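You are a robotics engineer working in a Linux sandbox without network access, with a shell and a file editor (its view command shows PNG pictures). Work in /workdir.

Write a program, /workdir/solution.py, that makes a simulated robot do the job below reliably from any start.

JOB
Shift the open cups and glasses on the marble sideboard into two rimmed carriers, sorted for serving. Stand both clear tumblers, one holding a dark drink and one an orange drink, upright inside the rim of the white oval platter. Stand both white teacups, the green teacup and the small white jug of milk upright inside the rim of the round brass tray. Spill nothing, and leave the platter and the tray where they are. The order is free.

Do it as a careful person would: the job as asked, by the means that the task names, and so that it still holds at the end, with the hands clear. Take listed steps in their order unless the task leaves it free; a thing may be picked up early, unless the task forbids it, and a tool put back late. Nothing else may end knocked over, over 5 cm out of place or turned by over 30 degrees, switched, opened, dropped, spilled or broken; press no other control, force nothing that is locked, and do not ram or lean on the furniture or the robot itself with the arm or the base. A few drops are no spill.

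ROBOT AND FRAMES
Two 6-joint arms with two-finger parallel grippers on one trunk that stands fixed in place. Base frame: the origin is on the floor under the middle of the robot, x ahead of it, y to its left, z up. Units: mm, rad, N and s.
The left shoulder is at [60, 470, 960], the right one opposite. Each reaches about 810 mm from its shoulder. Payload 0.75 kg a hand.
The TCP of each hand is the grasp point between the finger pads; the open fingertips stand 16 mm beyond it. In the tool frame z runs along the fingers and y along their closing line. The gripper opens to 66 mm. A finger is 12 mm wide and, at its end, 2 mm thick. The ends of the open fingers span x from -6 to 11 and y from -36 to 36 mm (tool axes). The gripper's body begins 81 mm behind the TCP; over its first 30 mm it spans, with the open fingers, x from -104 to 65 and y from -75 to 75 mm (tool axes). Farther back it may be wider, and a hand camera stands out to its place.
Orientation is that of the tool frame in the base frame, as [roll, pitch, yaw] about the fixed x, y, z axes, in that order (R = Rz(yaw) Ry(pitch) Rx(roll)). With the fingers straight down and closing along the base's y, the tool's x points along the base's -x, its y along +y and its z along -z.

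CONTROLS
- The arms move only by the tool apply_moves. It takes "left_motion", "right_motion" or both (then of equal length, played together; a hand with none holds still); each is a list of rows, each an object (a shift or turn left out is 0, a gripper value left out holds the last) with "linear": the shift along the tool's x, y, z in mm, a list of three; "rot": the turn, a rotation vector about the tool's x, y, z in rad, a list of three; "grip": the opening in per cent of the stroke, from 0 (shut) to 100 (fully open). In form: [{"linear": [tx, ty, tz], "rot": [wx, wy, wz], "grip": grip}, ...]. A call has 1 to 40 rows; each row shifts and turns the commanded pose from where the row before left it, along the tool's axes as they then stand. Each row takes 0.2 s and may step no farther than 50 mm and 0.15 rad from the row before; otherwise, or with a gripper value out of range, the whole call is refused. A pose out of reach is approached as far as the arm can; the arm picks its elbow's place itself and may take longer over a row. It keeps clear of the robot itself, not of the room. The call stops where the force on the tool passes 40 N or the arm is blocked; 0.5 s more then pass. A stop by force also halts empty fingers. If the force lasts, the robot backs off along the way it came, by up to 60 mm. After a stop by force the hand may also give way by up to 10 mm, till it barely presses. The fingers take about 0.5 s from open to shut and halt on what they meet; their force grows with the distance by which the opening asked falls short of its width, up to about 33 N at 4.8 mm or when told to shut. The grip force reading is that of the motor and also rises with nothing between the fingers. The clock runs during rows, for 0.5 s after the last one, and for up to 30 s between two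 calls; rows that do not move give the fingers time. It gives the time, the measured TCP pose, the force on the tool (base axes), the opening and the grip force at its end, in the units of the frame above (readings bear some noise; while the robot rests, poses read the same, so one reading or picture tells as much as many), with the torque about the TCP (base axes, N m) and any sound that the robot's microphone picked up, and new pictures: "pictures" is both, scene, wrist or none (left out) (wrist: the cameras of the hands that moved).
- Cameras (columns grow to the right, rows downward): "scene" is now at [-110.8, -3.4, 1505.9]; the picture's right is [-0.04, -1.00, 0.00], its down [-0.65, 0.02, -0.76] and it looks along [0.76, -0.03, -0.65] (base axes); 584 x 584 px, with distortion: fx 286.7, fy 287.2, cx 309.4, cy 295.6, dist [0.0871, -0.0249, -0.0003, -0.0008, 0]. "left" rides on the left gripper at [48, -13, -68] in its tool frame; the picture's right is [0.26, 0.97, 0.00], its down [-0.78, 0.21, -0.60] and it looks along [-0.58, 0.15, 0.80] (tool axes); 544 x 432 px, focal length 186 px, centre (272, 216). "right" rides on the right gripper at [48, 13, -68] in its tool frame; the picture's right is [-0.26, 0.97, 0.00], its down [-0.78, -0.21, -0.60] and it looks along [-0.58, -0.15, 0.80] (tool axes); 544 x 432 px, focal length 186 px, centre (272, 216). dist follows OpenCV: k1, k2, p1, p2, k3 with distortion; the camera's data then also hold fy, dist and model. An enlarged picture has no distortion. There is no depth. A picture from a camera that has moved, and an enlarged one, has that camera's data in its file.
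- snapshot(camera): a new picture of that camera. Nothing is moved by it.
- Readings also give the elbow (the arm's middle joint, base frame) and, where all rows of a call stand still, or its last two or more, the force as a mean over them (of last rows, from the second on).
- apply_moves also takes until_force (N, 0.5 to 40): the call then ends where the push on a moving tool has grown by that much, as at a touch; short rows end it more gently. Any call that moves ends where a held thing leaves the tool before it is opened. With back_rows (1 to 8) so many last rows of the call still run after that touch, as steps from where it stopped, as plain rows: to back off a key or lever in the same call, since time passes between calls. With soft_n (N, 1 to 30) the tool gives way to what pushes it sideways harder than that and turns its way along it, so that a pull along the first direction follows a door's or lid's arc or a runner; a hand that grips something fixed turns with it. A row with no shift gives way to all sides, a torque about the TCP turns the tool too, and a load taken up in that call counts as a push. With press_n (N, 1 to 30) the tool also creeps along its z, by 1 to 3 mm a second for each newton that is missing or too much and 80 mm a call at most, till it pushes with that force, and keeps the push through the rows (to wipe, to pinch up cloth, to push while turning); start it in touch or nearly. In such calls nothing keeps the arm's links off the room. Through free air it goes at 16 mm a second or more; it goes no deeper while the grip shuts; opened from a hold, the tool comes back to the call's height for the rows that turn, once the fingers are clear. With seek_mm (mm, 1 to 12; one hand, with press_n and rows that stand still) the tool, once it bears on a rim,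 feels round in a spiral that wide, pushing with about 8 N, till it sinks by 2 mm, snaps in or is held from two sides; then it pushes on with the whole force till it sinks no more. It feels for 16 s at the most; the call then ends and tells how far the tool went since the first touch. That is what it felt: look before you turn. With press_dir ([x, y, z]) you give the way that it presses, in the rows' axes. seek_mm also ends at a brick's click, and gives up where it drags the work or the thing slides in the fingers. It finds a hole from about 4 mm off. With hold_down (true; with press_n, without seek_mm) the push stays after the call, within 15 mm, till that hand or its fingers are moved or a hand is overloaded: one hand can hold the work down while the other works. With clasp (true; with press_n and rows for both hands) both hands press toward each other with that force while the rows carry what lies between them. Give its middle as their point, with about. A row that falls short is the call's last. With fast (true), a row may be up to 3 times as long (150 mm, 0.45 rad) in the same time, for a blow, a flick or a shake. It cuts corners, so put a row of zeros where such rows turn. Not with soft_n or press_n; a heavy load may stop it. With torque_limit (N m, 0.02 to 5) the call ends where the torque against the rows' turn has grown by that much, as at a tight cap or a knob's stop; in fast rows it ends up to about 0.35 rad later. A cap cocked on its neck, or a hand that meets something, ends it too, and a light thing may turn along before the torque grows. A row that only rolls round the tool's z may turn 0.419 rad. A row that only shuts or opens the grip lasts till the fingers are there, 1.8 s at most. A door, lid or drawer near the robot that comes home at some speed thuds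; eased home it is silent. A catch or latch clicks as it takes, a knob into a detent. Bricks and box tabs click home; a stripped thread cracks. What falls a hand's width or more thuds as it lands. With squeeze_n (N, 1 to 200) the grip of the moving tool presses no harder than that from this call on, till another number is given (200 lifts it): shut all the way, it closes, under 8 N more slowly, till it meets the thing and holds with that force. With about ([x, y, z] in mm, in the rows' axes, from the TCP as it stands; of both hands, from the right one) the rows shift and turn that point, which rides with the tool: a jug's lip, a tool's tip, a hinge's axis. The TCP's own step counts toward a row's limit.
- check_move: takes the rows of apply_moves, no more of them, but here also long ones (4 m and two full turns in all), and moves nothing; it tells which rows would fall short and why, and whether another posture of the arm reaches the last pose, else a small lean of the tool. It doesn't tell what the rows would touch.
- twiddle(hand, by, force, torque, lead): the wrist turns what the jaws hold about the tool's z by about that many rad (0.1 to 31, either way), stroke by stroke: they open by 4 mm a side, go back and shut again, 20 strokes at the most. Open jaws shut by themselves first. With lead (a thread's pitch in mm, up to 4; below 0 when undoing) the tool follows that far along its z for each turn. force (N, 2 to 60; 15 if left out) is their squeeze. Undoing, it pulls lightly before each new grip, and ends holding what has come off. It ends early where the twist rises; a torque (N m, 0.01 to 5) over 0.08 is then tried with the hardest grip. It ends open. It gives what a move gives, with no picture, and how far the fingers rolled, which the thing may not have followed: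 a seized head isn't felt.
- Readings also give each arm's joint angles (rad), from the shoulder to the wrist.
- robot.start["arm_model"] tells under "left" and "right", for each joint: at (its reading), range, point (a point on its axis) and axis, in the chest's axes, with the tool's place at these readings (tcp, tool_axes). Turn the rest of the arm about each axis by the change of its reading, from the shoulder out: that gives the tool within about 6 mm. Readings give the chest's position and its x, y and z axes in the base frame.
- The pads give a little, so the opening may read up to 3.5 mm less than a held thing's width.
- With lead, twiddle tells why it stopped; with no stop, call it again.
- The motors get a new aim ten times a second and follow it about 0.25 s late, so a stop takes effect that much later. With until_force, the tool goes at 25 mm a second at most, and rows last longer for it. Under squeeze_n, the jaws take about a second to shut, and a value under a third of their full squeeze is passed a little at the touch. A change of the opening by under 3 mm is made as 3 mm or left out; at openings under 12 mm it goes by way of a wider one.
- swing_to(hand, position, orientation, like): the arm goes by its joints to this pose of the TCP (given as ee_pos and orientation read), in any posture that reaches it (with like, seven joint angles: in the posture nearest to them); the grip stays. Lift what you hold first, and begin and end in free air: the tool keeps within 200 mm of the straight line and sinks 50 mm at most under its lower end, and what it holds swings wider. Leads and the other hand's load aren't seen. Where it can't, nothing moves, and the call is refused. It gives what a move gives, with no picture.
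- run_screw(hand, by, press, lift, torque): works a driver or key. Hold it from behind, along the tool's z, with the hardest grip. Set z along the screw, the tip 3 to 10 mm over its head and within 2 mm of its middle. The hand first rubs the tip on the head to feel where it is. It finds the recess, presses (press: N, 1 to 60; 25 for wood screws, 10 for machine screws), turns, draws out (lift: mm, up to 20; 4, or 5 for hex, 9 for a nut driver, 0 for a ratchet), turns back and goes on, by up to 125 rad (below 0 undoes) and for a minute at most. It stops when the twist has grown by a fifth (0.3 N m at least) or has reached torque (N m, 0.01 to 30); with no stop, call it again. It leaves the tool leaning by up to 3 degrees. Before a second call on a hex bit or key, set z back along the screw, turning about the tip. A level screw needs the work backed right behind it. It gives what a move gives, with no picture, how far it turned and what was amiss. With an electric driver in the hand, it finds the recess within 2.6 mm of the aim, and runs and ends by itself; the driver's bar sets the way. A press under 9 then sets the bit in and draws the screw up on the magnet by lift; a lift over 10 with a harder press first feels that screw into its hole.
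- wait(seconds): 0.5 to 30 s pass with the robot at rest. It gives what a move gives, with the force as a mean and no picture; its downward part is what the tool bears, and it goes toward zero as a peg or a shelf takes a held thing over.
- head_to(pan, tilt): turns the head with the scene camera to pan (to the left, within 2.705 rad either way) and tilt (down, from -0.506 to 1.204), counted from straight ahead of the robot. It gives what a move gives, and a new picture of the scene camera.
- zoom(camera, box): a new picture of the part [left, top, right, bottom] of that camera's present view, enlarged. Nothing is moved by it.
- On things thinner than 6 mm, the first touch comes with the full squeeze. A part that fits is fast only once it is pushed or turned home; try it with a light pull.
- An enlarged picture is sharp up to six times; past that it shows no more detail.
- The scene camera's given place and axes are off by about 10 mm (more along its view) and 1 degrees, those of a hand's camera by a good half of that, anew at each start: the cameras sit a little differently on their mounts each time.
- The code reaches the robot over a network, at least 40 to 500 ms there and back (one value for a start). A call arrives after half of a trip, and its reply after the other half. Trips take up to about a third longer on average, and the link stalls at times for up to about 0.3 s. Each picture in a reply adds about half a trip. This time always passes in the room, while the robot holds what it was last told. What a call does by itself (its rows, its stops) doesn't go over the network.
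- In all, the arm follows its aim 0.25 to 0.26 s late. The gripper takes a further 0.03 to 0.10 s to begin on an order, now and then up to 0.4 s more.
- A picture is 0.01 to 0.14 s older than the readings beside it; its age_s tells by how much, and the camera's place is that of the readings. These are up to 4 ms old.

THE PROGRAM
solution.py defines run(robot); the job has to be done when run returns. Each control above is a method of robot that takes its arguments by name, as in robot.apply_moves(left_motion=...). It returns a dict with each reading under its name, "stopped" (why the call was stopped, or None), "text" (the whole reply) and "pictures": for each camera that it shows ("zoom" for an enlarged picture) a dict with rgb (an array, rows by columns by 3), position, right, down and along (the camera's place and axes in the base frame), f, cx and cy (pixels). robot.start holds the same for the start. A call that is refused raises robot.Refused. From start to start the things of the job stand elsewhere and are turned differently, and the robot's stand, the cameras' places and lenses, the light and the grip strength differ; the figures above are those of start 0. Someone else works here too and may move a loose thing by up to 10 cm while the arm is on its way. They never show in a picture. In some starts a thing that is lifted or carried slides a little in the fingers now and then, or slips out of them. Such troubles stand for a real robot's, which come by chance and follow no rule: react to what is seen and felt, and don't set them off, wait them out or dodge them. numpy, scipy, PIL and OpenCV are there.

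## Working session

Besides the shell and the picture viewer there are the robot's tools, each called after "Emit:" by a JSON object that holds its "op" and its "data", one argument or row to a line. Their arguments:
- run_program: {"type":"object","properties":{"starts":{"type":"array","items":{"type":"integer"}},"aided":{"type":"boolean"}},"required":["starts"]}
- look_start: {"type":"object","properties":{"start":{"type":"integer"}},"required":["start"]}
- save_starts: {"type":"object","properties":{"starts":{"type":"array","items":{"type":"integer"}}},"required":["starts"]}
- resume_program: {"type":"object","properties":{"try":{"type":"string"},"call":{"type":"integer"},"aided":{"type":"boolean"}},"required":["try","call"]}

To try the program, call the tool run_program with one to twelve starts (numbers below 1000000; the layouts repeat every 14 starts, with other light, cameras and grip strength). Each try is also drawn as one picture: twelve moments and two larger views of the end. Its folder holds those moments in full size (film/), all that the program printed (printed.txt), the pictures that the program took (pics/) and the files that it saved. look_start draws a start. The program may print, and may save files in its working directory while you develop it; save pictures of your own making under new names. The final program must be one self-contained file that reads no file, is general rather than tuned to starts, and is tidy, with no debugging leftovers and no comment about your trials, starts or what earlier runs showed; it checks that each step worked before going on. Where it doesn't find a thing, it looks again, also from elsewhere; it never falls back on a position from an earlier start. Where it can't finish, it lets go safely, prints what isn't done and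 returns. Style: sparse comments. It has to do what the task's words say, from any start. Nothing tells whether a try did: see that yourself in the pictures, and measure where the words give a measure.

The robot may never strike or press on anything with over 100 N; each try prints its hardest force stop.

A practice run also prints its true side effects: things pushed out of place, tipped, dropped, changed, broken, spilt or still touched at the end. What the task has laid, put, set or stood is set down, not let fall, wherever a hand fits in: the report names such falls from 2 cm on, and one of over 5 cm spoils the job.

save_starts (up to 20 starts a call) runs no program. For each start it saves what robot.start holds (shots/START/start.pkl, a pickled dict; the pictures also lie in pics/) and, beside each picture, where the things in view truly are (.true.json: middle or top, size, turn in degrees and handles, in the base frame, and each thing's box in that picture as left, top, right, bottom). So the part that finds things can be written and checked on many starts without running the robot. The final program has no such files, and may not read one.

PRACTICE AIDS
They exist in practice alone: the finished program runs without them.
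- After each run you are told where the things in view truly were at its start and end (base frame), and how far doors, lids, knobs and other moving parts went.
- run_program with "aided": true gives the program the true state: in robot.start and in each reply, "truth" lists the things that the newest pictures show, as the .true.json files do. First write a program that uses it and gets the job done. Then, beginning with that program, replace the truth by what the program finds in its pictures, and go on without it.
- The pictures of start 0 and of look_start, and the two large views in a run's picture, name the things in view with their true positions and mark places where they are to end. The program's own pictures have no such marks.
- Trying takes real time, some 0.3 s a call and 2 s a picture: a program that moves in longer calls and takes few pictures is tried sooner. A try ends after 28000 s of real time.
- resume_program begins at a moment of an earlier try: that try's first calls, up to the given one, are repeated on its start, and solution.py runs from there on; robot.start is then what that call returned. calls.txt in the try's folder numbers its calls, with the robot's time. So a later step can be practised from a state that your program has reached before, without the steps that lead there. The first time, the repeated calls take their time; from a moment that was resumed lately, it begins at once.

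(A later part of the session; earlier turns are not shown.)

```bash
cd /workdir; cat src/a_head.py src/b_vision.py
```

```text
"""Shift two tumblers onto the platter, and three teacups and the milk jug onto the brass tray.

All vessels are wider than the gripper, so each is pinched by its wall at the rim. Edge models of
the vessels and carriers are fitted to enlarged pictures: the head camera maps the sideboard and
guides the setting down, the hand camera guides the grasp and shows how the vessel hangs.
"""
from copy import copy
from itertools import pairwise, permutations, product

import cv2
import numpy as np
from scipy.interpolate import CubicSpline, PchipInterpolator
from scipy.ndimage import distance_transform_edt, map_coordinates, maximum_filter
from scipy.sparse import coo_matrix
from scipy.sparse.csgraph import dijkstra
from scipy.spatial.transform import Rotation

TOP = 930.0
STROKE = 66.0
ROUNDS = 20
UP = np.array([0.0, 0.0, 1.0])
DEG = np.pi / 180
HEADINGS = np.arange(0, 360, 5) * DEG


def unit(v):
    return v / np.maximum(np.linalg.norm(v, axis=-1, keepdims=True), 1e-9)


def turn(rotvec):
    return Rotation.from_rotvec(rotvec).as_matrix()


def rotvec(R):
    return Rotation.from_matrix(R).as_rotvec()


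def about(axis, angle):
    """Rotation matrices about a coordinate axis, for one angle or an array of them."""
    c, s = np.cos(angle), np.sin(angle)
    R = np.zeros(np.shape(angle) + (3, 3))
    i, j = (axis + 1) % 3, (axis + 2) % 3
    R[..., axis, axis] = 1
    R[..., i, i] = R[..., j, j] = c
    R[..., j, i], R[..., i, j] = s, -s
    return R


def wrap(angle):
    return (angle + np.pi) % (2 * np.pi) - np.pi


def heading(R):
    return np.arctan2(R[1, 0], R[0, 0])


def bearing(v):
    return np.arctan2(v[..., 1], v[..., 0])


def polar(r, angle, z=0.0):
    return np.stack(np.broadcast_arrays(r * np.cos(angle), r * np.sin(angle), z), -1)


# ---------------------------------------------------------------- shapes

def distance_field(inside):
    body = inside(*np.mgrid[0:330.0, -30:600.0])
    return (distance_transform_edt(~body) - distance_transform_edt(body)).astype(np.float32)


def look_up(field, r, z):
    return field[r.clip(0, len(field) - 1).astype(int), (z + 30.5).clip(0, field.shape[1] - 1).astype(int)]


def joined(parts):
    return tuple(np.concatenate(v) for v in zip(*parts))


class Solid:
    """A body turned about z, given by (height, radius) pairs from its foot up."""

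    berth, span = 14.0, 180.0

    def __init__(self, name, wall):
        z, r = np.array(wall, float).T
        self.name, self.wall = name, PchipInterpolator(z, r)
        self.height, self.radius, self.foot = z[-1], r.max(), r[0]
        self.field = distance_field(lambda r, z: (z <= self.height) & (r <= self.wall(z.clip(0, self.height))))

    def distance(self, P):
        return look_up(self.field, np.hypot(P[..., 0], P[..., 1]), P[..., 2])

    def depth(self, P, eye):
        """How deep each sight line from the eye through P runs into the body, and where along it."""
        z = np.linspace(0, self.height, 40)
        t = (z - P[:, 2:]) / (eye[2] - P[:, 2:] + 1e-6)
        xy = P[:, None, :2] + t[..., None] * (eye[:2] - P[:, None, :2])
        return self.wall(z) - np.hypot(xy[..., 0], xy[..., 1]), t


class Vessel(Solid):
    """It has a rounded lip, perhaps a spout towards -x and a handle towards +x."""

    berth, span = 8.0, 80.0

    def __init__(self, name, wall, lip, pinch, spout=(0, 0), handle=None, inner=()):
        super().__init__(name, wall)
        self.spout, self.inner, self.handle = spout, inner, None
        self.lip_r, self.lip_z, self.lip_half = lip
        self.pinch_depth, self.pinch_lean = pinch
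        z, a = np.linspace(0, self.height, 5)[:, None], np.arange(12) * np.pi / 6
        self.skin = polar(self.wall(z), a, z).reshape(-1, 3)
        if handle:
            knots, self.handle_half = handle
            u, z = np.array(knots, float).T
            self.handle = CubicSpline(np.linspace(0, 1, len(u)), np.c_[u, 0 * u, z])
            self.loop = self.handle(np.linspace(0.2, 0.8, 4))
            self.skin = np.r_[self.skin, self.loop + [self.handle_half, 0, 0]]

    def distance(self, P):
        body = super().distance(P)
        if self.handle is None:
            return body
        return np.minimum(body, np.linalg.norm(P[..., None, :] - self.loop, axis=-1).min(-1) - self.handle_half - 2)

    def lip(self, a):
        bulge = np.exp(-(wrap(a - np.pi) / 0.5) ** 2)
        return polar(self.lip_r + self.spout[0] * bulge, a, self.lip_z + self.spout[1] * bulge)

    def hidden(self, P, eye, margin):
        depth, t = self.depth(P, eye)
        return ((t > 0) & (t < 1) & (depth > margin)).any(1)

    def lip_edges(self, eye):
        a = np.arange(0, 2 * np.pi, 4.5 / self.lip_r)
        P, T = self.lip(a), unit(self.lip(a + 0.01) - self.lip(a - 0.01))
        n = unit(np.cross(T, P - eye))
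        n = np.r_[n, -n]
        keep = n[:, 2] > (-2 if self.inner else -0.3)
        return (np.r_[P, P] + self.lip_half * n)[keep], np.r_[T, T][keep]

    def wall_edges(self, eye):
        facing, far = np.arctan2(eye[1], eye[0]), np.hypot(eye[0], eye[1]) + 1e-6
        z = np.arange(1, self.height - (16 if self.spout[0] else 4), 0.1)
        r, slope = self.wall(z), self.wall(z, 1)
        cos = (r + slope * (eye[2] - z)) / far
        z, r, slope, cos = (v[np.abs(cos) < 1] for v in (z, r, slope, cos))
        a = facing + np.linspace(-1.3, 1.3, int(self.foot * 0.7))
        P, T = [polar(self.foot, a, 0.5)], [polar(1, a + np.pi / 2)]
        for side in (-1, 1) if len(z) else ():
            a = facing + side * np.arccos(cos)
            Q = polar(r, a, z)
            along = np.r_[0, np.linalg.norm(np.diff(Q, axis=0), axis=1).cumsum()]
            pick = np.unique(along // 3.5, return_index=True)[1]
            P.append(Q[pick])
            T.append(unit(np.cross(polar(1, a, -slope), Q - eye))[pick])
        P, T = np.concatenate(P), np.concatenate(T)
        keep = ~self.hidden(P, eye, 0.5)
        return P[keep], T[keep]

    def drink_edges(self, eye):
        r, low, high = self.inner
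        facing, cos = np.arctan2(eye[1], eye[0]), min(1, r / np.hypot(eye[0], eye[1]))
        z = np.arange(low, high, 4.0)
        P = np.concatenate([polar(r, facing + side * np.arccos(cos), z) for side in (-1, 1)])
        return P, np.tile(UP, (len(P), 1))

    def handle_edges(self, eye):
        t = np.linspace(0, 1, int(self.handle(0.5)[0] / 3))
        C, T = self.handle(t), unit(self.handle(t, 1))
        n = self.handle_half * unit(np.cross(T, C - eye))
        P, T = np.r_[C + n, C - n], np.r_[T, T]
        keep = ~self.hidden(P, eye, -1) & (np.hypot(P[:, 0], P[:, 1]) > self.wall(P[:, 2]) + 3)
        return P[keep], T[keep]

    def body_edges(self, eye):
        return joined([self.lip_edges(eye), self.wall_edges(eye)] + ([self.drink_edges(eye)] if self.inner else []))

    def edges(self, eye):
        return joined([self.body_edges(eye)] + ([] if self.handle is None else [self.handle_edges(eye)]))


class Carrier:
    """An oval dish; flat is the share of its width that its level floor takes up."""

    berth, span = 0.0, 180.0

    def __init__(self, name, axes, height, floor, flat):
        self.name, self.axes, self.height, self.floor, self.flat = name, np.array(axes), height, floor, flat
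        r_rim = min(axes)
        self.field = distance_field(
            lambda r, z: (r <= r_rim + 1) & (z <= np.interp(r, [flat * r_rim, r_rim], [floor, height])))

    def share(self, P):
        return np.linalg.norm(P[..., :2] / self.axes, axis=-1)

    def distance(self, P):
        return look_up(self.field, self.share(P) * self.axes.min(), P[..., 2])

    def edges(self, eye):
        a = np.linspace(0, 2 * np.pi, 160, endpoint=False)
        scale = np.r_[self.axes, 1]
        return polar(1, a, self.height - 0.8) * scale, unit(polar(1, a + np.pi / 2) * scale)


CUP = Vessel('teacup',
             [(0, 21.7), (4, 21.5), (7, 24.4), (12, 29), (20, 34.7), (30, 39.4), (45, 41.6), (62, 43.3)],
             (41.9, 61, 1.1), (26, 6 * DEG),
             handle=([(43, 48.5), (54.8, 52.9), (63.5, 44), (61.5, 32.3), (49.2, 24), (36.9, 19.5)], 4.4))
JUG = Vessel('milk jug',
             [(0, 26.8), (4, 29), (10, 30.8), (20, 34.1), (32, 37.2), (45, 36.5), (60, 32.9), (75, 30.1),
              (86, 29.4), (99, 30.4)],
             (28.9, 98.2, 1.1), (25, 2 * DEG), spout=(5, 1),
             handle=([(24, 84.5), (41.6, 87.4), (63, 80.9), (72, 61.9), (63.9, 44.3), (52, 32.8),
                      (36.3, 25.6)], 5.4))
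TUMBLER = Vessel('tumbler', [(0, 34.9), (4, 35.2), (92, 39.7)], (38.7, 91.1, 1.2), (33, 3 * DEG),
                 inner=(33.3, 14, 36))
TRAY = Carrier('brass tray', (163.6, 163.6), 25, 3, 0.85)
PLATTER = Carrier('platter', (180.0, 124.2), 27.7, 6, 0.53)
WIDE_URN = Solid('wide urn', [(0, 54), (12, 52), (30, 22), (88, 16), (100, 48), (123, 85), (148, 99), (236, 100),
                              (245, 150), (280, 173), (340, 179), (400, 155), (460, 95), (480, 20)])
TALL_URN = Solid('tall urn', [(0, 53), (14, 51), (30, 22), (85, 15), (97, 45), (120, 76), (145, 86), (246, 88),
                              (255, 115), (290, 138), (350, 146), (420, 137), (480, 98), (510, 20)])
WANTED = {TUMBLER: 2, CUP: 3, JUG: 1}
KILOS = {TUMBLER: 0.36, CUP: 0.21, JUG: 0.33}
CARRIER_OF = {TUMBLER: PLATTER, CUP: TRAY, JUG: TRAY}


# ---------------------------------------------------------------- pictures

class View:
    """An undistorted picture with its camera and a map of its oriented edges."""

    def __init__(self, picture, eye=None, axes=None):
        self.rgb = picture['rgb']
        self.eye = np.array(picture['position'], float) if eye is None else eye
        self.axes = camera_axes(picture) if axes is None else axes
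        self.f, self.centre = picture['f'], np.array([picture['cx'], picture['cy']]) - 0.5
        self.free = np.ones(self.rgb.shape[:2], np.uint8)
        self.log = np.log(self.rgb.astype(np.float32) + 25)
        self.field, self.floor = edge_field(self.log, 1.2)

    def project(self, P):
        d = (P - self.eye) @ self.axes
        return self.centre + self.f * d[..., :2] / np.maximum(d[..., 2:], 1.0)

    def scale(self, p):
        return self.f / max((p - self.eye) @ self.axes[:, 2], 20.0)

    def shows(self, uv):
        return self.sample(self.free, uv, 0) > 0

    @staticmethod
    def sample(image, uv, order=1):
        return map_coordinates(image, [uv[..., 1], uv[..., 0]], order=order)

    def trace(self, P, T):
        """Pixels and edge normals of model edges, and which of them are in sight."""
        uv = self.project(P)
        t = unit(self.project(P + 0.1 * T) - uv)
        return uv, np.stack([-t[..., 1], t[..., 0]], -1), self.shows(uv)

    def profile(self, uv, normal, offsets):
        """Edge energy across each model edge, less the energy along it."""
        at = uv[:, None] + offsets[:, None] * normal[:, None]
        cos2, sin2 = normal[:, :1] ** 2 - normal[:, 1:] ** 2, 2 * normal[:, :1] * normal[:, 1:]
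        a, b, total = (self.sample(channel, at) for channel in self.field)
        return (4 * (a * cos2 + b * sin2) - 3 * total).clip(0)

    def nearest_edges(self, uv, normal, reach):
        offsets = np.arange(-reach - 1, reach + 1.01, 0.5)
        e = self.profile(uv, normal, offsets)
        before, here, after = e[:, :-2], e[:, 1:-1], e[:, 2:]
        strength = here / (here + self.floor) * ((here >= before) & (here > after))
        rank = strength * here ** 0.1 * np.exp(-(offsets[1:-1] / reach) ** 2)
        i, j = np.arange(len(uv)), rank.argmax(1)
        bend = np.maximum(2 * here - before - after, 1e-12)[i, j]
        shift = np.clip(0.25 * (after - before)[i, j] / bend, -0.25, 0.25)
        return offsets[1:-1][j] + shift, strength[i, j]

    def support(self, P, T, slack=1.5):
        """Edge evidence, from 0 to 1, at each model edge point that is in sight."""
        uv, normal, seen = self.trace(P, T)
        offset, strength = self.nearest_edges(uv[seen], normal[seen], 2 * slack)
        return strength * np.exp(-(offset / slack) ** 4 / 2)

    def block(self, middles, radii):
        for p, r in zip(middles, radii):
            cv2.circle(self.free, tuple(int(v) for v in self.project(p).clip(-9999, 9999)), int(r * self.scale(p)), 0, -1)

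    def colour(self, P):
        uv = self.project(P)
        uv = uv[self.shows(uv)]
        return np.stack([self.sample(self.rgb[..., k], uv, 0) for k in range(3)], -1).astype(float)

    def from_above(self, image, z, low, high, step):
        """The picture laid on a level plane: rows along x, columns along y."""
        x, y = np.meshgrid(np.arange(low[0], high[0], step), np.arange(low[1], high[1], step), indexing='ij')
        uv = self.project(np.stack([x, y, np.full_like(x, z)], -1)).astype(np.float32)
        return cv2.remap(image, uv[..., 0], uv[..., 1], cv2.INTER_LINEAR, borderMode=cv2.BORDER_REPLICATE), uv


def camera_axes(picture):
    return Rotation.from_matrix(np.array([picture[k] for k in ('right', 'down', 'along')]).T).as_matrix()


def edge_field(image, sigma):
    image = cv2.GaussianBlur(image, (0, 0), sigma)
    gx, gy = cv2.Sobel(image, cv2.CV_32F, 1, 0) / 8, cv2.Sobel(image, cv2.CV_32F, 0, 1) / 8
    xx, yy, xy = (gx * gx).mean(2), (gy * gy).mean(2), (gx * gy).mean(2)
    return (xx - yy, 2 * xy, xx + yy), float(np.clip(4 * np.percentile(xx + yy, 35), 8e-6, 1e-4))


def ring_places(view, axes, z, low, high, scales, count, yaws=(0.0,)):
    """The likeliest places of a level ring of known size, as (score, middle, yaw)."""
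    step, pad = max(axes) / 100 + 0.9, max(scales) * max(axes) + 8
    low, high = np.array(low[:2]) - pad, np.array(high[:2]) + pad
    blur = max(0.45 * step * view.scale(np.r_[(low + high) / 2, z]), 0.5)
    flat, uv = view.from_above(cv2.GaussianBlur(view.log, (0, 0), blur), z, low, high, step)
    (a, b, total), floor = edge_field(flat, 0.7)
    weight = view.shows(uv) / (total + 2 * floor)
    a, b = (cv2.GaussianBlur((v * weight).astype(np.float32), (0, 0), 0.9) for v in (a, b))
    half, t = int(pad / step), np.linspace(0, 2 * np.pi, 720, endpoint=False)
    tries = [(s, yaw) for s in scales for yaw in yaws]
    maps = []
    for s, yaw in tries:
        cell = np.round(polar(s, t) * np.r_[axes, 0] @ about(2, yaw).T / step).astype(int) + half
        normal = np.arctan2(np.sin(t) * axes[0], np.cos(t) * axes[1]) + yaw
        score = 0
        for field, value in ((a, -np.cos(2 * normal)), (b, np.sin(2 * normal))):
            kernel = np.zeros((2 * half + 1,) * 2, np.float32)
            np.add.at(kernel, (cell[:, 0], cell[:, 1]), value / len(t))
            score = score + cv2.filter2D(field, -1, kernel)
        maps.append(score[half:-half, half:-half])
    best, which = np.max(maps, 0), np.argmax(maps, 0)
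    peaks = np.argwhere(best == maximum_filter(best, int(10 / step) * 2 + 1))
    places = []
    for i, j in sorted(peaks, key=lambda ij: -best[tuple(ij)])[:count]:
        s, yaw = tries[which[i, j]]
        on_plane = np.r_[low + step * (np.array([i, j]) + half), z]
        places.append((float(best[i, j]), view.eye + (on_plane - view.eye) / s, yaw))
    return places


def placed_edges(view, edges, p, R):
    P, T = edges(R.T @ (view.eye - p))
    return P @ R.T + p, T @ R.T


def fit_pose(view, edges, p, R, spread, reaches, pivot=0.0, upright=None):
    """Draw model edges onto the picture's edges. spread: how far each of six freedoms may stray."""
    stiff = 1 / np.asarray(spread, float) ** 2
    start, start_R = p + pivot * R[:, 2], R if upright is None else upright
    for reach in reaches:
        middle = p + pivot * R[:, 2]
        reach = max(reach * view.scale(middle), 1.5)
        P, T = placed_edges(view, edges, p, R)
        uv, normal, seen = view.trace(P, T)
        if seen.sum() < 12:
            break
        P, uv, normal = P[seen], uv[seen], normal[seen]
        offset, strength = view.nearest_edges(uv, normal, reach)
        g = np.stack([((view.project(P + 0.01 * e) - uv) * normal).sum(1) / 0.01 for e in np.eye(3)], 1)
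        J = np.c_[g, np.cross(P - middle, g)]
        strayed = np.r_[middle - start, rotvec(R @ start_R.T)]
        step = np.zeros(6)
        for _ in range(4):
            w = strength / (1 + ((offset - J @ step) / (0.4 * reach)) ** 2) ** 2 / (0.7 * reach) ** 2
            step = np.linalg.solve(J.T @ (J * w[:, None]) + np.diag(stiff), J.T @ (w * offset) - stiff * strayed)
        R = turn(step[3:]) @ R
        p = middle + step[:3] - pivot * R[:, 2]
    return p, R


def handle_votes(view, shape, p, R):
    """For each heading, how well the picture bears out a handle (and spout) there; 0 where it is hidden."""
    votes = []
    slack = max(1.5, 1.2 * view.scale(p))
    for yaw in HEADINGS:
        Q = R @ about(2, yaw - heading(R))
        vote = (view.support(*placed_edges(view, shape.handle_edges, p, Q), slack) - 0.3).sum()
        if shape.spout[0]:
            vote += 0.5 * view.support(*placed_edges(view, shape.lip_edges, p, Q), slack).sum()
        votes.append(vote)
    return np.array(votes)
```

```bash
cd /workdir; cat src/c_arm.py src/d_hand.py src/e_survey.py
```

```text
# ---------------------------------------------------------------- arms

FINGER_BALLS = [(2, 1.5, 11, 6), (1.5, 4.5, 0, 8.5), (0, 8, -14, 12), (0, 12, -30, 16), (12, 15, -52, 18),
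                (-12, 15, -52, 18), (0, 14, -70, 22)]
HAND_BALLS = ([(x, y, -90, 19) for x in (-14, 14) for y in (-60, -30, 0, 30, 60)]
              + [(0, 0, -120, 34), (0, 0, -160, 33), (0, 0, -200, 38), (55, 0, -76, 24), (-48, 0, -130, 20),
                 (-83, 0, -119, 31)])


class Trouble(Exception):
    """A step did not go as planned."""


def hand_axes(yaw, tilt):
    """Fingers down and leaning by tilt towards yaw, closing level."""
    return about(2, yaw) @ about(1, np.pi - tilt)


def eased(knots, pace):
    """Evenly timed samples along a polyline, with soft ends. pace: the largest step of each column."""
    knots = np.asarray(knots, float)
    steps = np.diff(knots, axis=0) / pace
    time = np.r_[0, np.cumsum(np.linalg.norm(steps, axis=1) + 1e-6)]
    n = int(np.ceil(time[-1]))
    at = np.r_[0, 0, np.linspace(0, time[-1], n + 1), time[-1], time[-1]]
    path = np.stack([np.interp(at, time, column) for column in knots.T], 1)
    return ((path[:-2] + path[1:-1] + path[2:]) / 3)[1:]


class Arm:
    """One arm, led by poses as they are read. Its aim runs ahead of them by each joint's friction."""

    def __init__(self, robot, side):
        self.robot, self.side, self.sign = robot, side, 1 if side == 'left' else -1
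        model = robot.start['arm_model'][side]
        point = np.array(model['point'])
        self.shoulder = point[1] + robot.start['chest position']
        self.upper, self.fore, self.hand = (np.linalg.norm(b - a) for a, b in (
            (point[1], point[3]), (point[3], point[5]), (point[5], np.array(model['tcp']))))
        self.trim, self.load, self.offset = np.zeros((2, 6)), 0.0, np.zeros(3)
        self.read(robot.start)
        self.aim = self.p, self.R

    def read(self, reply):
        self.reply = reply
        self.p = np.array(reply[self.side + '_ee_pos'], float)
        self.R = Rotation.from_euler('xyz', reply[self.side + '_orientation']).as_matrix()
        self.opening = reply[self.side + '_opening']

    def anchor(self):
        """Make the commanded pose known by setting it to the present one."""
        self.aim = self.p, self.R
        try:
            self.read(self.robot.swing_to(hand=self.side, position=self.p.tolist(),
                                          orientation=list(self.reply[self.side + '_orientation']),
                                          like=list(self.reply[self.side + '_joint angles'])))
        except self.robot.Refused:
            pass

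    def joints(self, p, R):
        x, y, z = np.moveaxis(p - self.hand * R[..., 2] - self.shoulder, -1, 0)
        cos = (x * x + y * y + z * z - self.upper ** 2 - self.fore ** 2) / (2 * self.upper * self.fore)
        waist, bend = np.arctan2(y, x), np.arccos(np.clip(cos, -1, 1))
        lift = (np.arctan2(np.hypot(x, y), z)
                - np.arctan2(self.fore * np.sin(bend), self.upper + self.fore * np.cos(bend)))
        W = about(1, -lift - bend) @ about(2, -waist) @ R
        return np.stack([waist, lift, bend, np.arctan2(W[..., 1, 2], W[..., 0, 2]),
                         np.arccos(np.clip(W[..., 2, 2], -1, 1)), np.arctan2(W[..., 2, 1], -W[..., 2, 0])], -1)

    def elbow(self, q):
        return self.shoulder + polar(self.upper * np.sin(q[..., 1]), q[..., 0], self.upper * np.cos(q[..., 1]))

    def pose(self, q):
        F = about(2, q[..., 0]) @ about(1, q[..., 1] + q[..., 2])
        R = F @ about(2, q[..., 3]) @ about(1, q[..., 4]) @ about(2, q[..., 5])
        return self.elbow(q) + self.fore * F[..., 2] + self.hand * R[..., 2], R

    @staticmethod
    def leeway(q):
        """How far the joints are, in rad, from a straight arm, a straight wrist and their stops."""
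        return np.min([q[..., 2] - 0.3, 2.6 - q[..., 2], q[..., 4] - 0.35, 2.15 - q[..., 4],
                       2.0 - np.abs(q[..., 3]), 2.7 - np.abs(q[..., 5])], 0)

    def balls(self, p, R, opening):
        """Middles and radii of balls that cover fingers, hand and forearm; the finger balls come first."""
        fingers = [(x, side * (opening / 2 + y), z, r) for side in (-1, 1) for x, y, z, r in FINGER_BALLS]
        hand = np.array(fingers + HAND_BALLS)
        wrist, elbow = p - self.hand * R[..., 2], self.elbow(self.joints(p, R))
        forearm = wrist[..., None, :] + np.array([[0.15], [0.35], [0.6], [0.85]]) * (elbow - wrist)[..., None, :]
        middles = p[..., None, :] + hand[:, :3] @ np.swapaxes(R, -1, -2)
        return np.concatenate([middles, forearm], -2), np.r_[hand[:, 3], 42, 40, 30, 32]

    def lags(self, q):
        """How far each joint rests from its aim after turning up (first row) or down (second row)."""
        p, R = self.pose(q)
        lever = np.linalg.norm((p - 110 * R[:, 2] - self.shoulder)[:2]) / 1000
        lags = np.array([[-0.17, -0.4 + 1.1 * lever, -0.15, -0.22, -0.25, -0.25],
                         [0.17, 0.05 + 4.7 * lever, 1.0, 0.22, 0.4, 0.25]])
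        sag = self.load * np.array([0, 3.6 * lever, 0.3, 0, 0.9, 0])
        return (lags + sag) * DEG + self.trim

    def follow(self, P, R, learn=True, **options):
        goals = self.joints(P, R)
        q = self.joints(self.p, self.R)
        lag, way, aims = q - self.joints(*self.aim), np.zeros(6), []
        for goal in goals:
            share = 1 - np.exp(-np.abs(goal - q) / (0.25 * DEG))
            lag = lag + share * (np.where(goal > q, *self.lags(goal)) - lag)
            way += share * (np.sign(goal - q) - way)
            q = goal
            aims.append(self.pose(goal - lag))
        rows = []
        for p, Q in aims:
            shift, twist = p - self.aim[0], rotvec(self.aim[1].T @ Q)
            n = int(max(np.linalg.norm(shift) / 49, np.linalg.norm(twist) / 0.148)) + 1
            for k in range(n):
                axes = self.aim[1] @ turn(twist * k / n)
                rows.append({'linear': (shift @ axes / n).tolist(), 'rot': (twist / n).tolist()})
            self.aim = p, Q
        self.send(rows, **options)
        note('follow', self.side, self.load, 'miss', self.p - P[-1], 'q', goals[-1] / DEG, 'dq*10', 10 * (self.joints(self.p, self.R) - q) / DEG, 'way', way, 'F', self.reply[self.side + '_force'], self.reply['clock'])  #dbg
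        if learn:
            now = self.joints(self.p, self.R)
            for j in np.flatnonzero(np.abs(way) > 0.75):
                k = int(way[j] < 0)
                self.trim[k, j] = np.clip(self.trim[k, j] + 0.5 * (now - q)[j], -DEG, DEG)

    def send(self, rows, grip=None):
        if grip is not None:
            rows[0]['grip'] = float(np.clip(100 * grip / STROKE, 0, 100))
        for k in range(0, len(rows), 40):
            try:
                self.read(self.robot.apply_moves(**{self.side + '_motion': rows[k:k + 40]}))
                why = self.reply['stopped']
            except self.robot.Refused as refusal:
                why = str(refusal)
            if why:
                self.anchor()
                raise Trouble(f'the {self.side} arm was stopped: {why}')

    def move(self, p, R, speed=20.0, **options):
        """A straight move; speed in mm a row."""
        path = eased([np.r_[self.p, 0, 0, 0], np.r_[p, rotvec(R @ self.R.T)]], speed * np.r_[1, 1, 1, [0.004] * 3])
        self.follow(path[:, :3], turn(path[:, 3:]) @ self.R, **options)

    def settle(self, p, R, speed=12.0, within=2.0, **options):
        self.move(p, R, speed, **options)
        for _ in range(3):
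            if np.linalg.norm(self.p - p) < within:
                break
            self.move(p, R, speed)

    def tucked(self, waist):
        """The joint angles of the arm drawn in, clear above the cups and short of the flowers."""
        return self.joints(np.r_[self.shoulder[:2], 0] + polar(200, waist, TOP + 200), hand_axes(waist, 25 * DEG))

    def sweep(self, knots):
        return self.pose(eased(knots, [0.1, 0.08, 0.1, 0.12, 0.12, 0.14]))

    def tour(self, knots, **options):
        self.follow(*self.sweep([self.joints(self.p, self.R), *knots]), **options)

    def park(self, **options):
        self.tour([self.tucked(self.joints(self.p, self.R)[0]), self.tucked(self.sign * 60 * DEG)], **options)

    def nudge(self, shift):
        self.aim = self.aim[0] + shift, self.aim[1]
        self.send([{'linear': (shift @ self.aim[1]).tolist()}])

    def grip(self, width):
        self.send([{}], grip=width)


# ---------------------------------------------------------------- hand cameras

def finger_outline(opening, side):
    """The three straight edges that outline a fingertip in the hand camera: start, way and length."""
    y = side * opening / 2
    return ((np.array([7.0, y + side * 2.3, 16.2]), np.array([0.2, side * 0.44, -1]), 25),
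            (np.array([7.0, y, 16.2]), np.array([-1.0, 0, 0]), 9.6),
            (np.array([-2.6, y, 16.2]), np.array([-0.35, side * 0.1, -1]), 45))


class HandCamera:
    """Finds its own place on the hand from the open fingertips, and masks the fingers."""

    def __init__(self, arm):
        self.arm, picture = arm, arm.robot.start['pictures'][arm.side]
        self.given = arm.R.T @ (np.array(picture['position']) - arm.p)
        self.eye, self.axes = self.given, arm.R.T @ camera_axes(picture)
        self.backdrop, self.samples = picture['rgb'].mean(2), 0

    def calibrate(self, picture):
        self.backdrop = np.maximum(self.backdrop, picture['rgb'].mean(2))
        self.samples += 1
        grey, view = cv2.GaussianBlur(self.backdrop, (0, 0), 0.7), View(picture, self.given, self.axes)
        P, T = [], []
        for side in (-1, 1):
            for (start, way, length), sense in zip(finger_outline(STROKE, side), (1, -1, -1)):
                P.append(start + np.outer(np.linspace(1.2, length - 1, 12), way))
                T.append(np.tile(side * sense * way, (12, 1)))
        P, T, shift = np.concatenate(P), np.concatenate(T), np.zeros(3)
        for step, n, gap, most in ((1.2, 12, 1.5, 50), (0.25, 8, 0.8, 150)):
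            shifts = shift + step * np.mgrid[-n:n + 1, -n:n + 1, -n:n + 1].reshape(3, -1).T
            uv, normal, _ = view.trace(P + shifts[:, None], T)
            contrast = view.sample(grey, uv - gap * normal) - view.sample(grey, uv + gap * normal)
            shift = shifts[np.minimum(contrast, most).mean(1).argmax()]
        self.eye = self.given - shift

    def view(self, picture):
        arm = self.arm
        view = View(picture, arm.p + arm.R @ self.eye, arm.R @ self.axes)
        for side in (-1, 1):
            (a, a_way, _), _, (b, b_way, _) = finger_outline(arm.opening, side)
            uv = view.project(arm.p + np.array([a + 30 * a_way, a, b, b + 30 * b_way]) @ arm.R.T)
            uv[[0, 3]] = uv[[1, 2]] + 3000 * unit(uv[[0, 3]] - uv[[1, 2]])
            cv2.fillPoly(view.free, [uv.round().astype(np.int32)], 0)
        view.free = cv2.erode(view.free, np.ones((9, 9), np.uint8))
        return view

    def look(self):
        picture = self.arm.robot.snapshot(camera=self.arm.side)['pictures'][self.arm.side]
        if self.arm.opening > STROKE - 1 and self.samples < 2:
            self.calibrate(picture)
        return self.view(picture)

    def scout(self, shapes, known):
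        """Swing the hand over the sideboard: (shape, place) for each likely vessel besides the known ones."""
        arm, hints = self.arm, []
        for waist in arm.sign * np.array([35, 10, -15, -40]) * DEG:
            arm.tour([arm.tucked(waist)], grip=STROKE)
            view = self.look()
            view.block([v.p + arm.offset + v.shape.height / 2 * UP for v in known], [45] * len(known))
            for shape in shapes:
                score, p, R = search(view, shape, np.r_[arm.shoulder[:2], TOP] + polar(420, waist), np.eye(3), 150)
                note('scout', arm.side, waist / DEG, shape.name, score, p - arm.offset, rotvec(R) / DEG)  #dbg
                if score > 0.55:
                    hints.append((shape, np.r_[(p - arm.offset)[:2], TOP]))
        arm.park()
        return hints


def evidence(view, shape, p, R):
    """The edge evidence along the lip and along the wall of a vessel."""
    slack = max(1.5, 0.9 * view.scale(p + shape.lip_z * R[:, 2]))
    return [view.support(*placed_edges(view, edges, p, R), slack) for edges in (shape.lip_edges, shape.wall_edges)]


def borne_out(votes):
    return votes.sum() / max(len(votes), 12)


def scored(view, shape, p, R):
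    """A pose with its score from 0 to 1. Where the wall is out of sight, the lip counts alone."""
    lip, wall = evidence(view, shape, p, R)
    return (1 - 0.35 * min(len(wall) / 12, 1)) * borne_out(lip) + 0.35 * borne_out(wall), p, R


def refine(view, shape, p, R, shift, tilt, reaches=(4, 3, 2, 1.5, 1), upright=None):
    spread = [shift] * 3 + [tilt, tilt, 1e-3 if shape.handle is None else 0.1]
    return fit_pose(view, shape.edges, p, R, spread, reaches, shape.lip_z, upright)


def best_fit(view, shape, guesses, shift, tilt, upright=None):
    """The best of the fits that start from the guessed poses: score, p, R."""
    fits = (refine(view, shape, p, R, shift, tilt, (6, 4, 3, 2, 1.5, 1), upright) for p, R in guesses)
    return max((scored(view, shape, *fit) for fit in fits), key=lambda fit: fit[0])


def search(view, shape, p, R, span):
    """The best fit of a vessel within span of a guess, allowing for a leaning hand: score, p, R."""
    lip, guesses = p + shape.lip_z * R[:, 2], []
    for tilt in [np.zeros(3), *polar(4.5 * DEG, np.arange(6) * np.pi / 3)]:
        Q, leant = turn(tilt) @ R, copy(view)
        leant.eye, leant.axes = Q.T @ (view.eye - lip), Q.T @ view.axes
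        scales = np.linalg.norm(leant.eye) / (np.linalg.norm(leant.eye) + np.arange(-24, 25, 8))
        for _, place, _ in ring_places(leant, (shape.lip_r,) * 2, 0, (-span, -span), (span, span), scales, 2):
            guesses.append((lip + Q @ (place - shape.lip_z * UP), Q))
    _, p, Q = best_fit(view, shape, guesses, 20, 4 * DEG, R)
    ray = unit(p + shape.lip_z * UP - view.eye)
    return best_fit(view, shape, [(p + far * ray, Q) for far in (0, -12, 12, -24, 24)], 20, 4 * DEG, R)


def around(p, R):
    return [(p + shift, R) for shift in (0, *5 * np.eye(3), *-5 * np.eye(3))]


def slides(arm, p, R):
    """Poses that a vessel at p, R may have taken by swinging, drooping and sinking in the fingers."""
    outward = unit(np.cross(UP, p - arm.p))
    for swing, droop, sink in product((0, -7, 7, -14, 14), (0, 8), (0, 7, 14)):
        Q = turn(droop * DEG * outward) @ turn(swing * DEG * arm.R[:, 1])
        yield arm.p + Q @ (p - arm.p) - sink * UP, Q @ R


# ---------------------------------------------------------------- head camera

class Thing:
    def __init__(self, shape, p, R=np.eye(3), score=1.0):
        self.shape, self.p, self.R, self.score = shape, np.array(p, float), R, score
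        self.berth, self.votes = shape.berth, 0

    def local(self, P):
        return (P - self.p) @ self.R

    def distance(self, P):
        return self.shape.distance(self.local(P))

    def apart(self, p):
        return np.hypot(*(self.p - p)[:2])

    def vote(self, view, p, R):
        """Add what a view of the vessel at p, R tells of its handle's heading."""
        if self.shape.handle is not None:
            self.votes = self.votes + handle_votes(view, self.shape, p, R)
        self.R = about(2, HEADINGS[np.argmax(self.votes)])


def likeness(view, shape, p, R):
    """How much the picture looks like this vessel, from 0 to 1, by its edges and its colour."""
    lip, wall = map(borne_out, evidence(view, shape, p, R))
    facing = bearing(view.eye - p)
    spots = polar(shape.wall(25), facing + np.linspace(-0.6, 0.6, 7), np.array([[24], [32]])).reshape(-1, 3)
    colours = view.colour(p + spots)
    if len(colours) < 4:
        return 0.0
    red, green, blue = np.median(colours, 0) / np.percentile(view.rgb[::8, ::8].min(2), 85)
    drink = max(red, green, blue) < 0.22 or red > 1.9 * blue and red > 1.15 * green
    if shape.inner:
        wall = max(wall, view.support(*placed_edges(view, shape.drink_edges, p, R)).sum() / 12)
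    return np.sqrt(lip * wall) * (1.0 if drink == bool(shape.inner) else 0.6)


def sightings(view, shapes, low, high):
    found = []
    for shape in shapes:
        for _, lip, _ in ring_places(view, (shape.lip_r,) * 2, TOP + 2 + shape.lip_z, low, high, (1.0,), 6):
            p, R = fit_pose(view, shape.body_edges, lip - shape.lip_z * UP, np.eye(3),
                            [6, 6, 4, 0.7 * DEG, 0.7 * DEG, 1e-4], (4, 3, 2, 1.5, 1), shape.lip_z)
            found.append(Thing(shape, p, R, likeness(view, shape, p, R)))
    return found


def urn_place(view, shape, low, high):
    """Where the gilt stem and bowl of an urn stand out best against the marble: score, p."""
    colour = cv2.GaussianBlur(view.log, (0, 0), 1.0)
    warmth = colour[..., 0] - colour[..., 2]
    gilt = np.clip((warmth - np.percentile(warmth, 15) - 0.25) / 0.25, 0, 1)
    across, z = np.mgrid[-140:141:7, -50:150:7].reshape(2, -1)
    middle, best = np.r_[np.add(low, high) / 2, TOP], 0.0
    for half, step in ((np.subtract(high, low) / 2, 8), ((20, 20), 2)):
        eye = view.eye - middle
        spots = np.outer(across, unit(np.cross(UP, eye))) + np.outer(z, UP)
        depth = shape.depth(spots, eye)[0].max(1)
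        inside, outside = spots[depth > 2], spots[(depth < -3) & (depth > -25)]
        places = middle + np.mgrid[-half[0]:half[0]:step, -half[1]:half[1]:step, 0:1].reshape(3, -1).T
        score = sum(sense * view.sample(gilt, view.project(places[:, None] + P), 0).mean(1)
                    for sense, P in ((1, inside), (-1, outside)))
        middle, best = places[score.argmax()], score.max()
    return best, middle


class HeadCamera:
    """Takes enlarged views. The tray, which lies level, shows how the camera sits on its mount."""

    def __init__(self, robot):
        self.robot, self.pan, self.wide = robot, None, None
        self.shift, self.twist = np.zeros(3), np.eye(3)
        self.eye = np.array(robot.start['pictures']['scene']['position'], float)

    def look(self, p, half, aside=0.0):
        pan = 0.5 * float(np.clip(round(p[1] / 500), -1, 1)) + aside
        if pan != self.pan:
            self.pan, self.wide = pan, self.robot.head_to(pan=pan, tilt=0.72)['pictures']['scene']
        wide, size = self.wide, np.array(self.wide['rgb'].shape[1::-1])
        *xy, depth = (p - np.array(wide['position'])) @ camera_axes(wide)
        xy = np.array(xy) / depth
        k1, k2 = wide.get('dist', (0, 0))[:2]
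        uv = [wide['cx'], wide['cy']] + wide['f'] * xy * (1 + k1 * (xy @ xy) + k2 * (xy @ xy) ** 2)
        half = int(np.clip(half * wide['f'] / depth, size.min() / 12, size.min() / 2))
        uv = np.clip(uv, half, size - half).astype(int)
        picture = self.robot.zoom(camera='scene', box=np.r_[uv - half, uv + half].tolist())['pictures']['zoom']
        axes = camera_axes(picture)
        return View(picture, picture['position'] + axes @ self.shift, axes @ self.twist)

    def level(self, view, p, R):
        Q = turn(np.cross(R[:, 2], UP))
        self.shift = self.twist @ view.axes.T @ UP * (TOP - (view.eye + Q @ (p - view.eye))[2]) + self.shift
        self.twist = self.twist @ view.axes.T @ Q @ view.axes


def carrier_fit(view, shape, p, R, loose=False):
    height, tilt = (20, 1.5 * DEG) if loose else (1.5, 0.3 * DEG)
    p, R = fit_pose(view, shape.edges, p, R, [15, 15, height, tilt, tilt, 1e-4 if shape is TRAY else 0.1],
                    (6, 4, 3, 2, 1.5, 1, 1))
    votes = view.support(*placed_edges(view, shape.edges, p, R))
    return Thing(shape, p, R, votes.sum() / max(len(votes), 40))


class Sideboard:
    """What stands where. Vessels that have dropped out of sight are kept as obstacles, in unseen."""

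    def __init__(self, robot, cameras):
        self.head, self.cameras = HeadCamera(robot), cameras
        self.carriers, self.urns, self.vessels, self.unseen = {}, [], [], []

    @property
    def things(self):
        return [*self.carriers.values(), *self.urns, *self.vessels, *self.unseen]

    def served(self, vessel):
        carrier = self.carriers[CARRIER_OF[vessel.shape]]
        body, foot = (carrier.shape.share(carrier.local(vessel.p + polar(r, HEADINGS))).max()
                      for r in (vessel.shape.radius, vessel.shape.foot))
        return body < 1 and foot < carrier.shape.flat + 0.1

    def floor(self, p):
        return TOP + max(c.shape.floor * (c.shape.share(c.local(p)) < 1) for c in self.carriers.values())

    def bears(self, shape, p, yaw):
        """Whether a vessel would stand level below p, clear of the carriers' rims."""
        skin = np.r_[p[:2], self.floor(p) + 4] + shape.skin @ about(2, yaw).T
        return all(carrier.distance(skin).min() > 0 for carrier in self.carriers.values())

    def glances(self, x, y, half):
        """Views of a place, each from another turn of the head and wider than the last."""
        for aside, wider in ((0.0, 1.0), (0.25, 1.3), (-0.25, 1.3)):
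            yield self.head.look(np.array([x, y, TOP + 40]), half * wider, aside)

    def find_carrier(self, shape, loose=False):
        known = self.carriers.get(shape)
        if known:
            found = carrier_fit(self.head.look(known.p, 240), shape, known.p, known.R)
            if found.score > 0.5:
                return found
        scales = np.arange(0.96, 1.05, 0.02) if loose else (1.0,)
        yaws = (0.0,) if shape is TRAY else np.arange(0, 180, 6) * DEG
        for view in self.glances(480, 0, 420):
            places = ring_places(view, shape.axes, TOP + shape.height, (300, -380), (700, 380), scales, 1, yaws)
            for _, rim, yaw in places:
                found = carrier_fit(view, shape, rim - shape.height * UP, about(2, yaw), loose)
                if found.score > 0.5:
                    if loose:
                        self.head.level(view, found.p, found.R)
                    return found
        if known:
            return known
        raise Trouble(f'the {shape.name} is not in sight')

    def find_urn(self, shape, side):
        low, high = np.sort([(480, 200 * side), (900, 680 * side)], 0)
        for view in self.glances(640, 430 * side, 330):
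            score, p = urn_place(view, shape, low, high)
            if score > 0.6:
                return Thing(shape, p)
        raise Trouble(f'the {shape.name} is not in sight')

    def find_vessels(self, found, before):
        """Take the best sightings that do not overlap, and the handles' headings from the same views."""
        self.vessels = []
        for thing, view in sorted(found, key=lambda pair: -pair[0].score):
            if thing.score < 0.44 or thing.shape not in self.missing() or self.taken(thing):
                continue
            thing.votes = sum(0.8 * old.votes for old in before if old.shape is thing.shape and old.apart(thing.p) < 5)
            thing.vote(view, thing.p, thing.R)
            thing.p[2] = self.floor(thing.p)
            self.vessels.append(thing)

    def taken(self, thing):
        return any(thing.apart(other.p) < 0.8 * (thing.shape.radius + other.shape.radius) for other in self.vessels)

    def missing(self):
        return [shape for shape, n in WANTED.items() for _ in range(n - sum(v.shape is shape for v in self.vessels))]

    def sweep(self, half, aside=0.0):
        found = []
        for y in (-620, -370, -125, 125, 370, 620):
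            view = self.head.look(np.array([480, y, TOP + 40]), half, aside)
            found += [(thing, view) for thing in sightings(view, WANTED, (230, y - 165), (700, y + 165))]
        return found

    def scout(self):
        """Look with the hand cameras, and closely with the head wherever they see a missing vessel."""
        found = []
        for camera in self.cameras.values():
            for shape, p in camera.scout(set(self.missing()), self.vessels):
                view = self.head.look(p + 40 * UP, 130)
                for thing in sightings(view, [shape], p - 55, p + 55):
                    thing.score += 0.1
                    found.append((thing, view))
        return found

    def survey(self):
        if not self.urns:
            self.find_carrier(TRAY, loose=True)
            self.urns = [self.find_urn(WIDE_URN, 1), self.find_urn(TALL_URN, -1)]
        for shape in (TRAY, PLATTER):
            carrier = self.find_carrier(shape)
            self.carriers[shape] = Thing(shape, np.r_[carrier.p[:2], TOP], about(2, heading(carrier.R)))
        before, found = self.vessels + self.unseen, []
        for look in (lambda: self.sweep(260), lambda: self.sweep(220, 0.3), self.scout):
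            found += look()
            self.find_vessels(found, before)
            if not self.missing():
                break
        self.unseen = [old for old in before if old.shape in self.missing() and not self.taken(old)]
```

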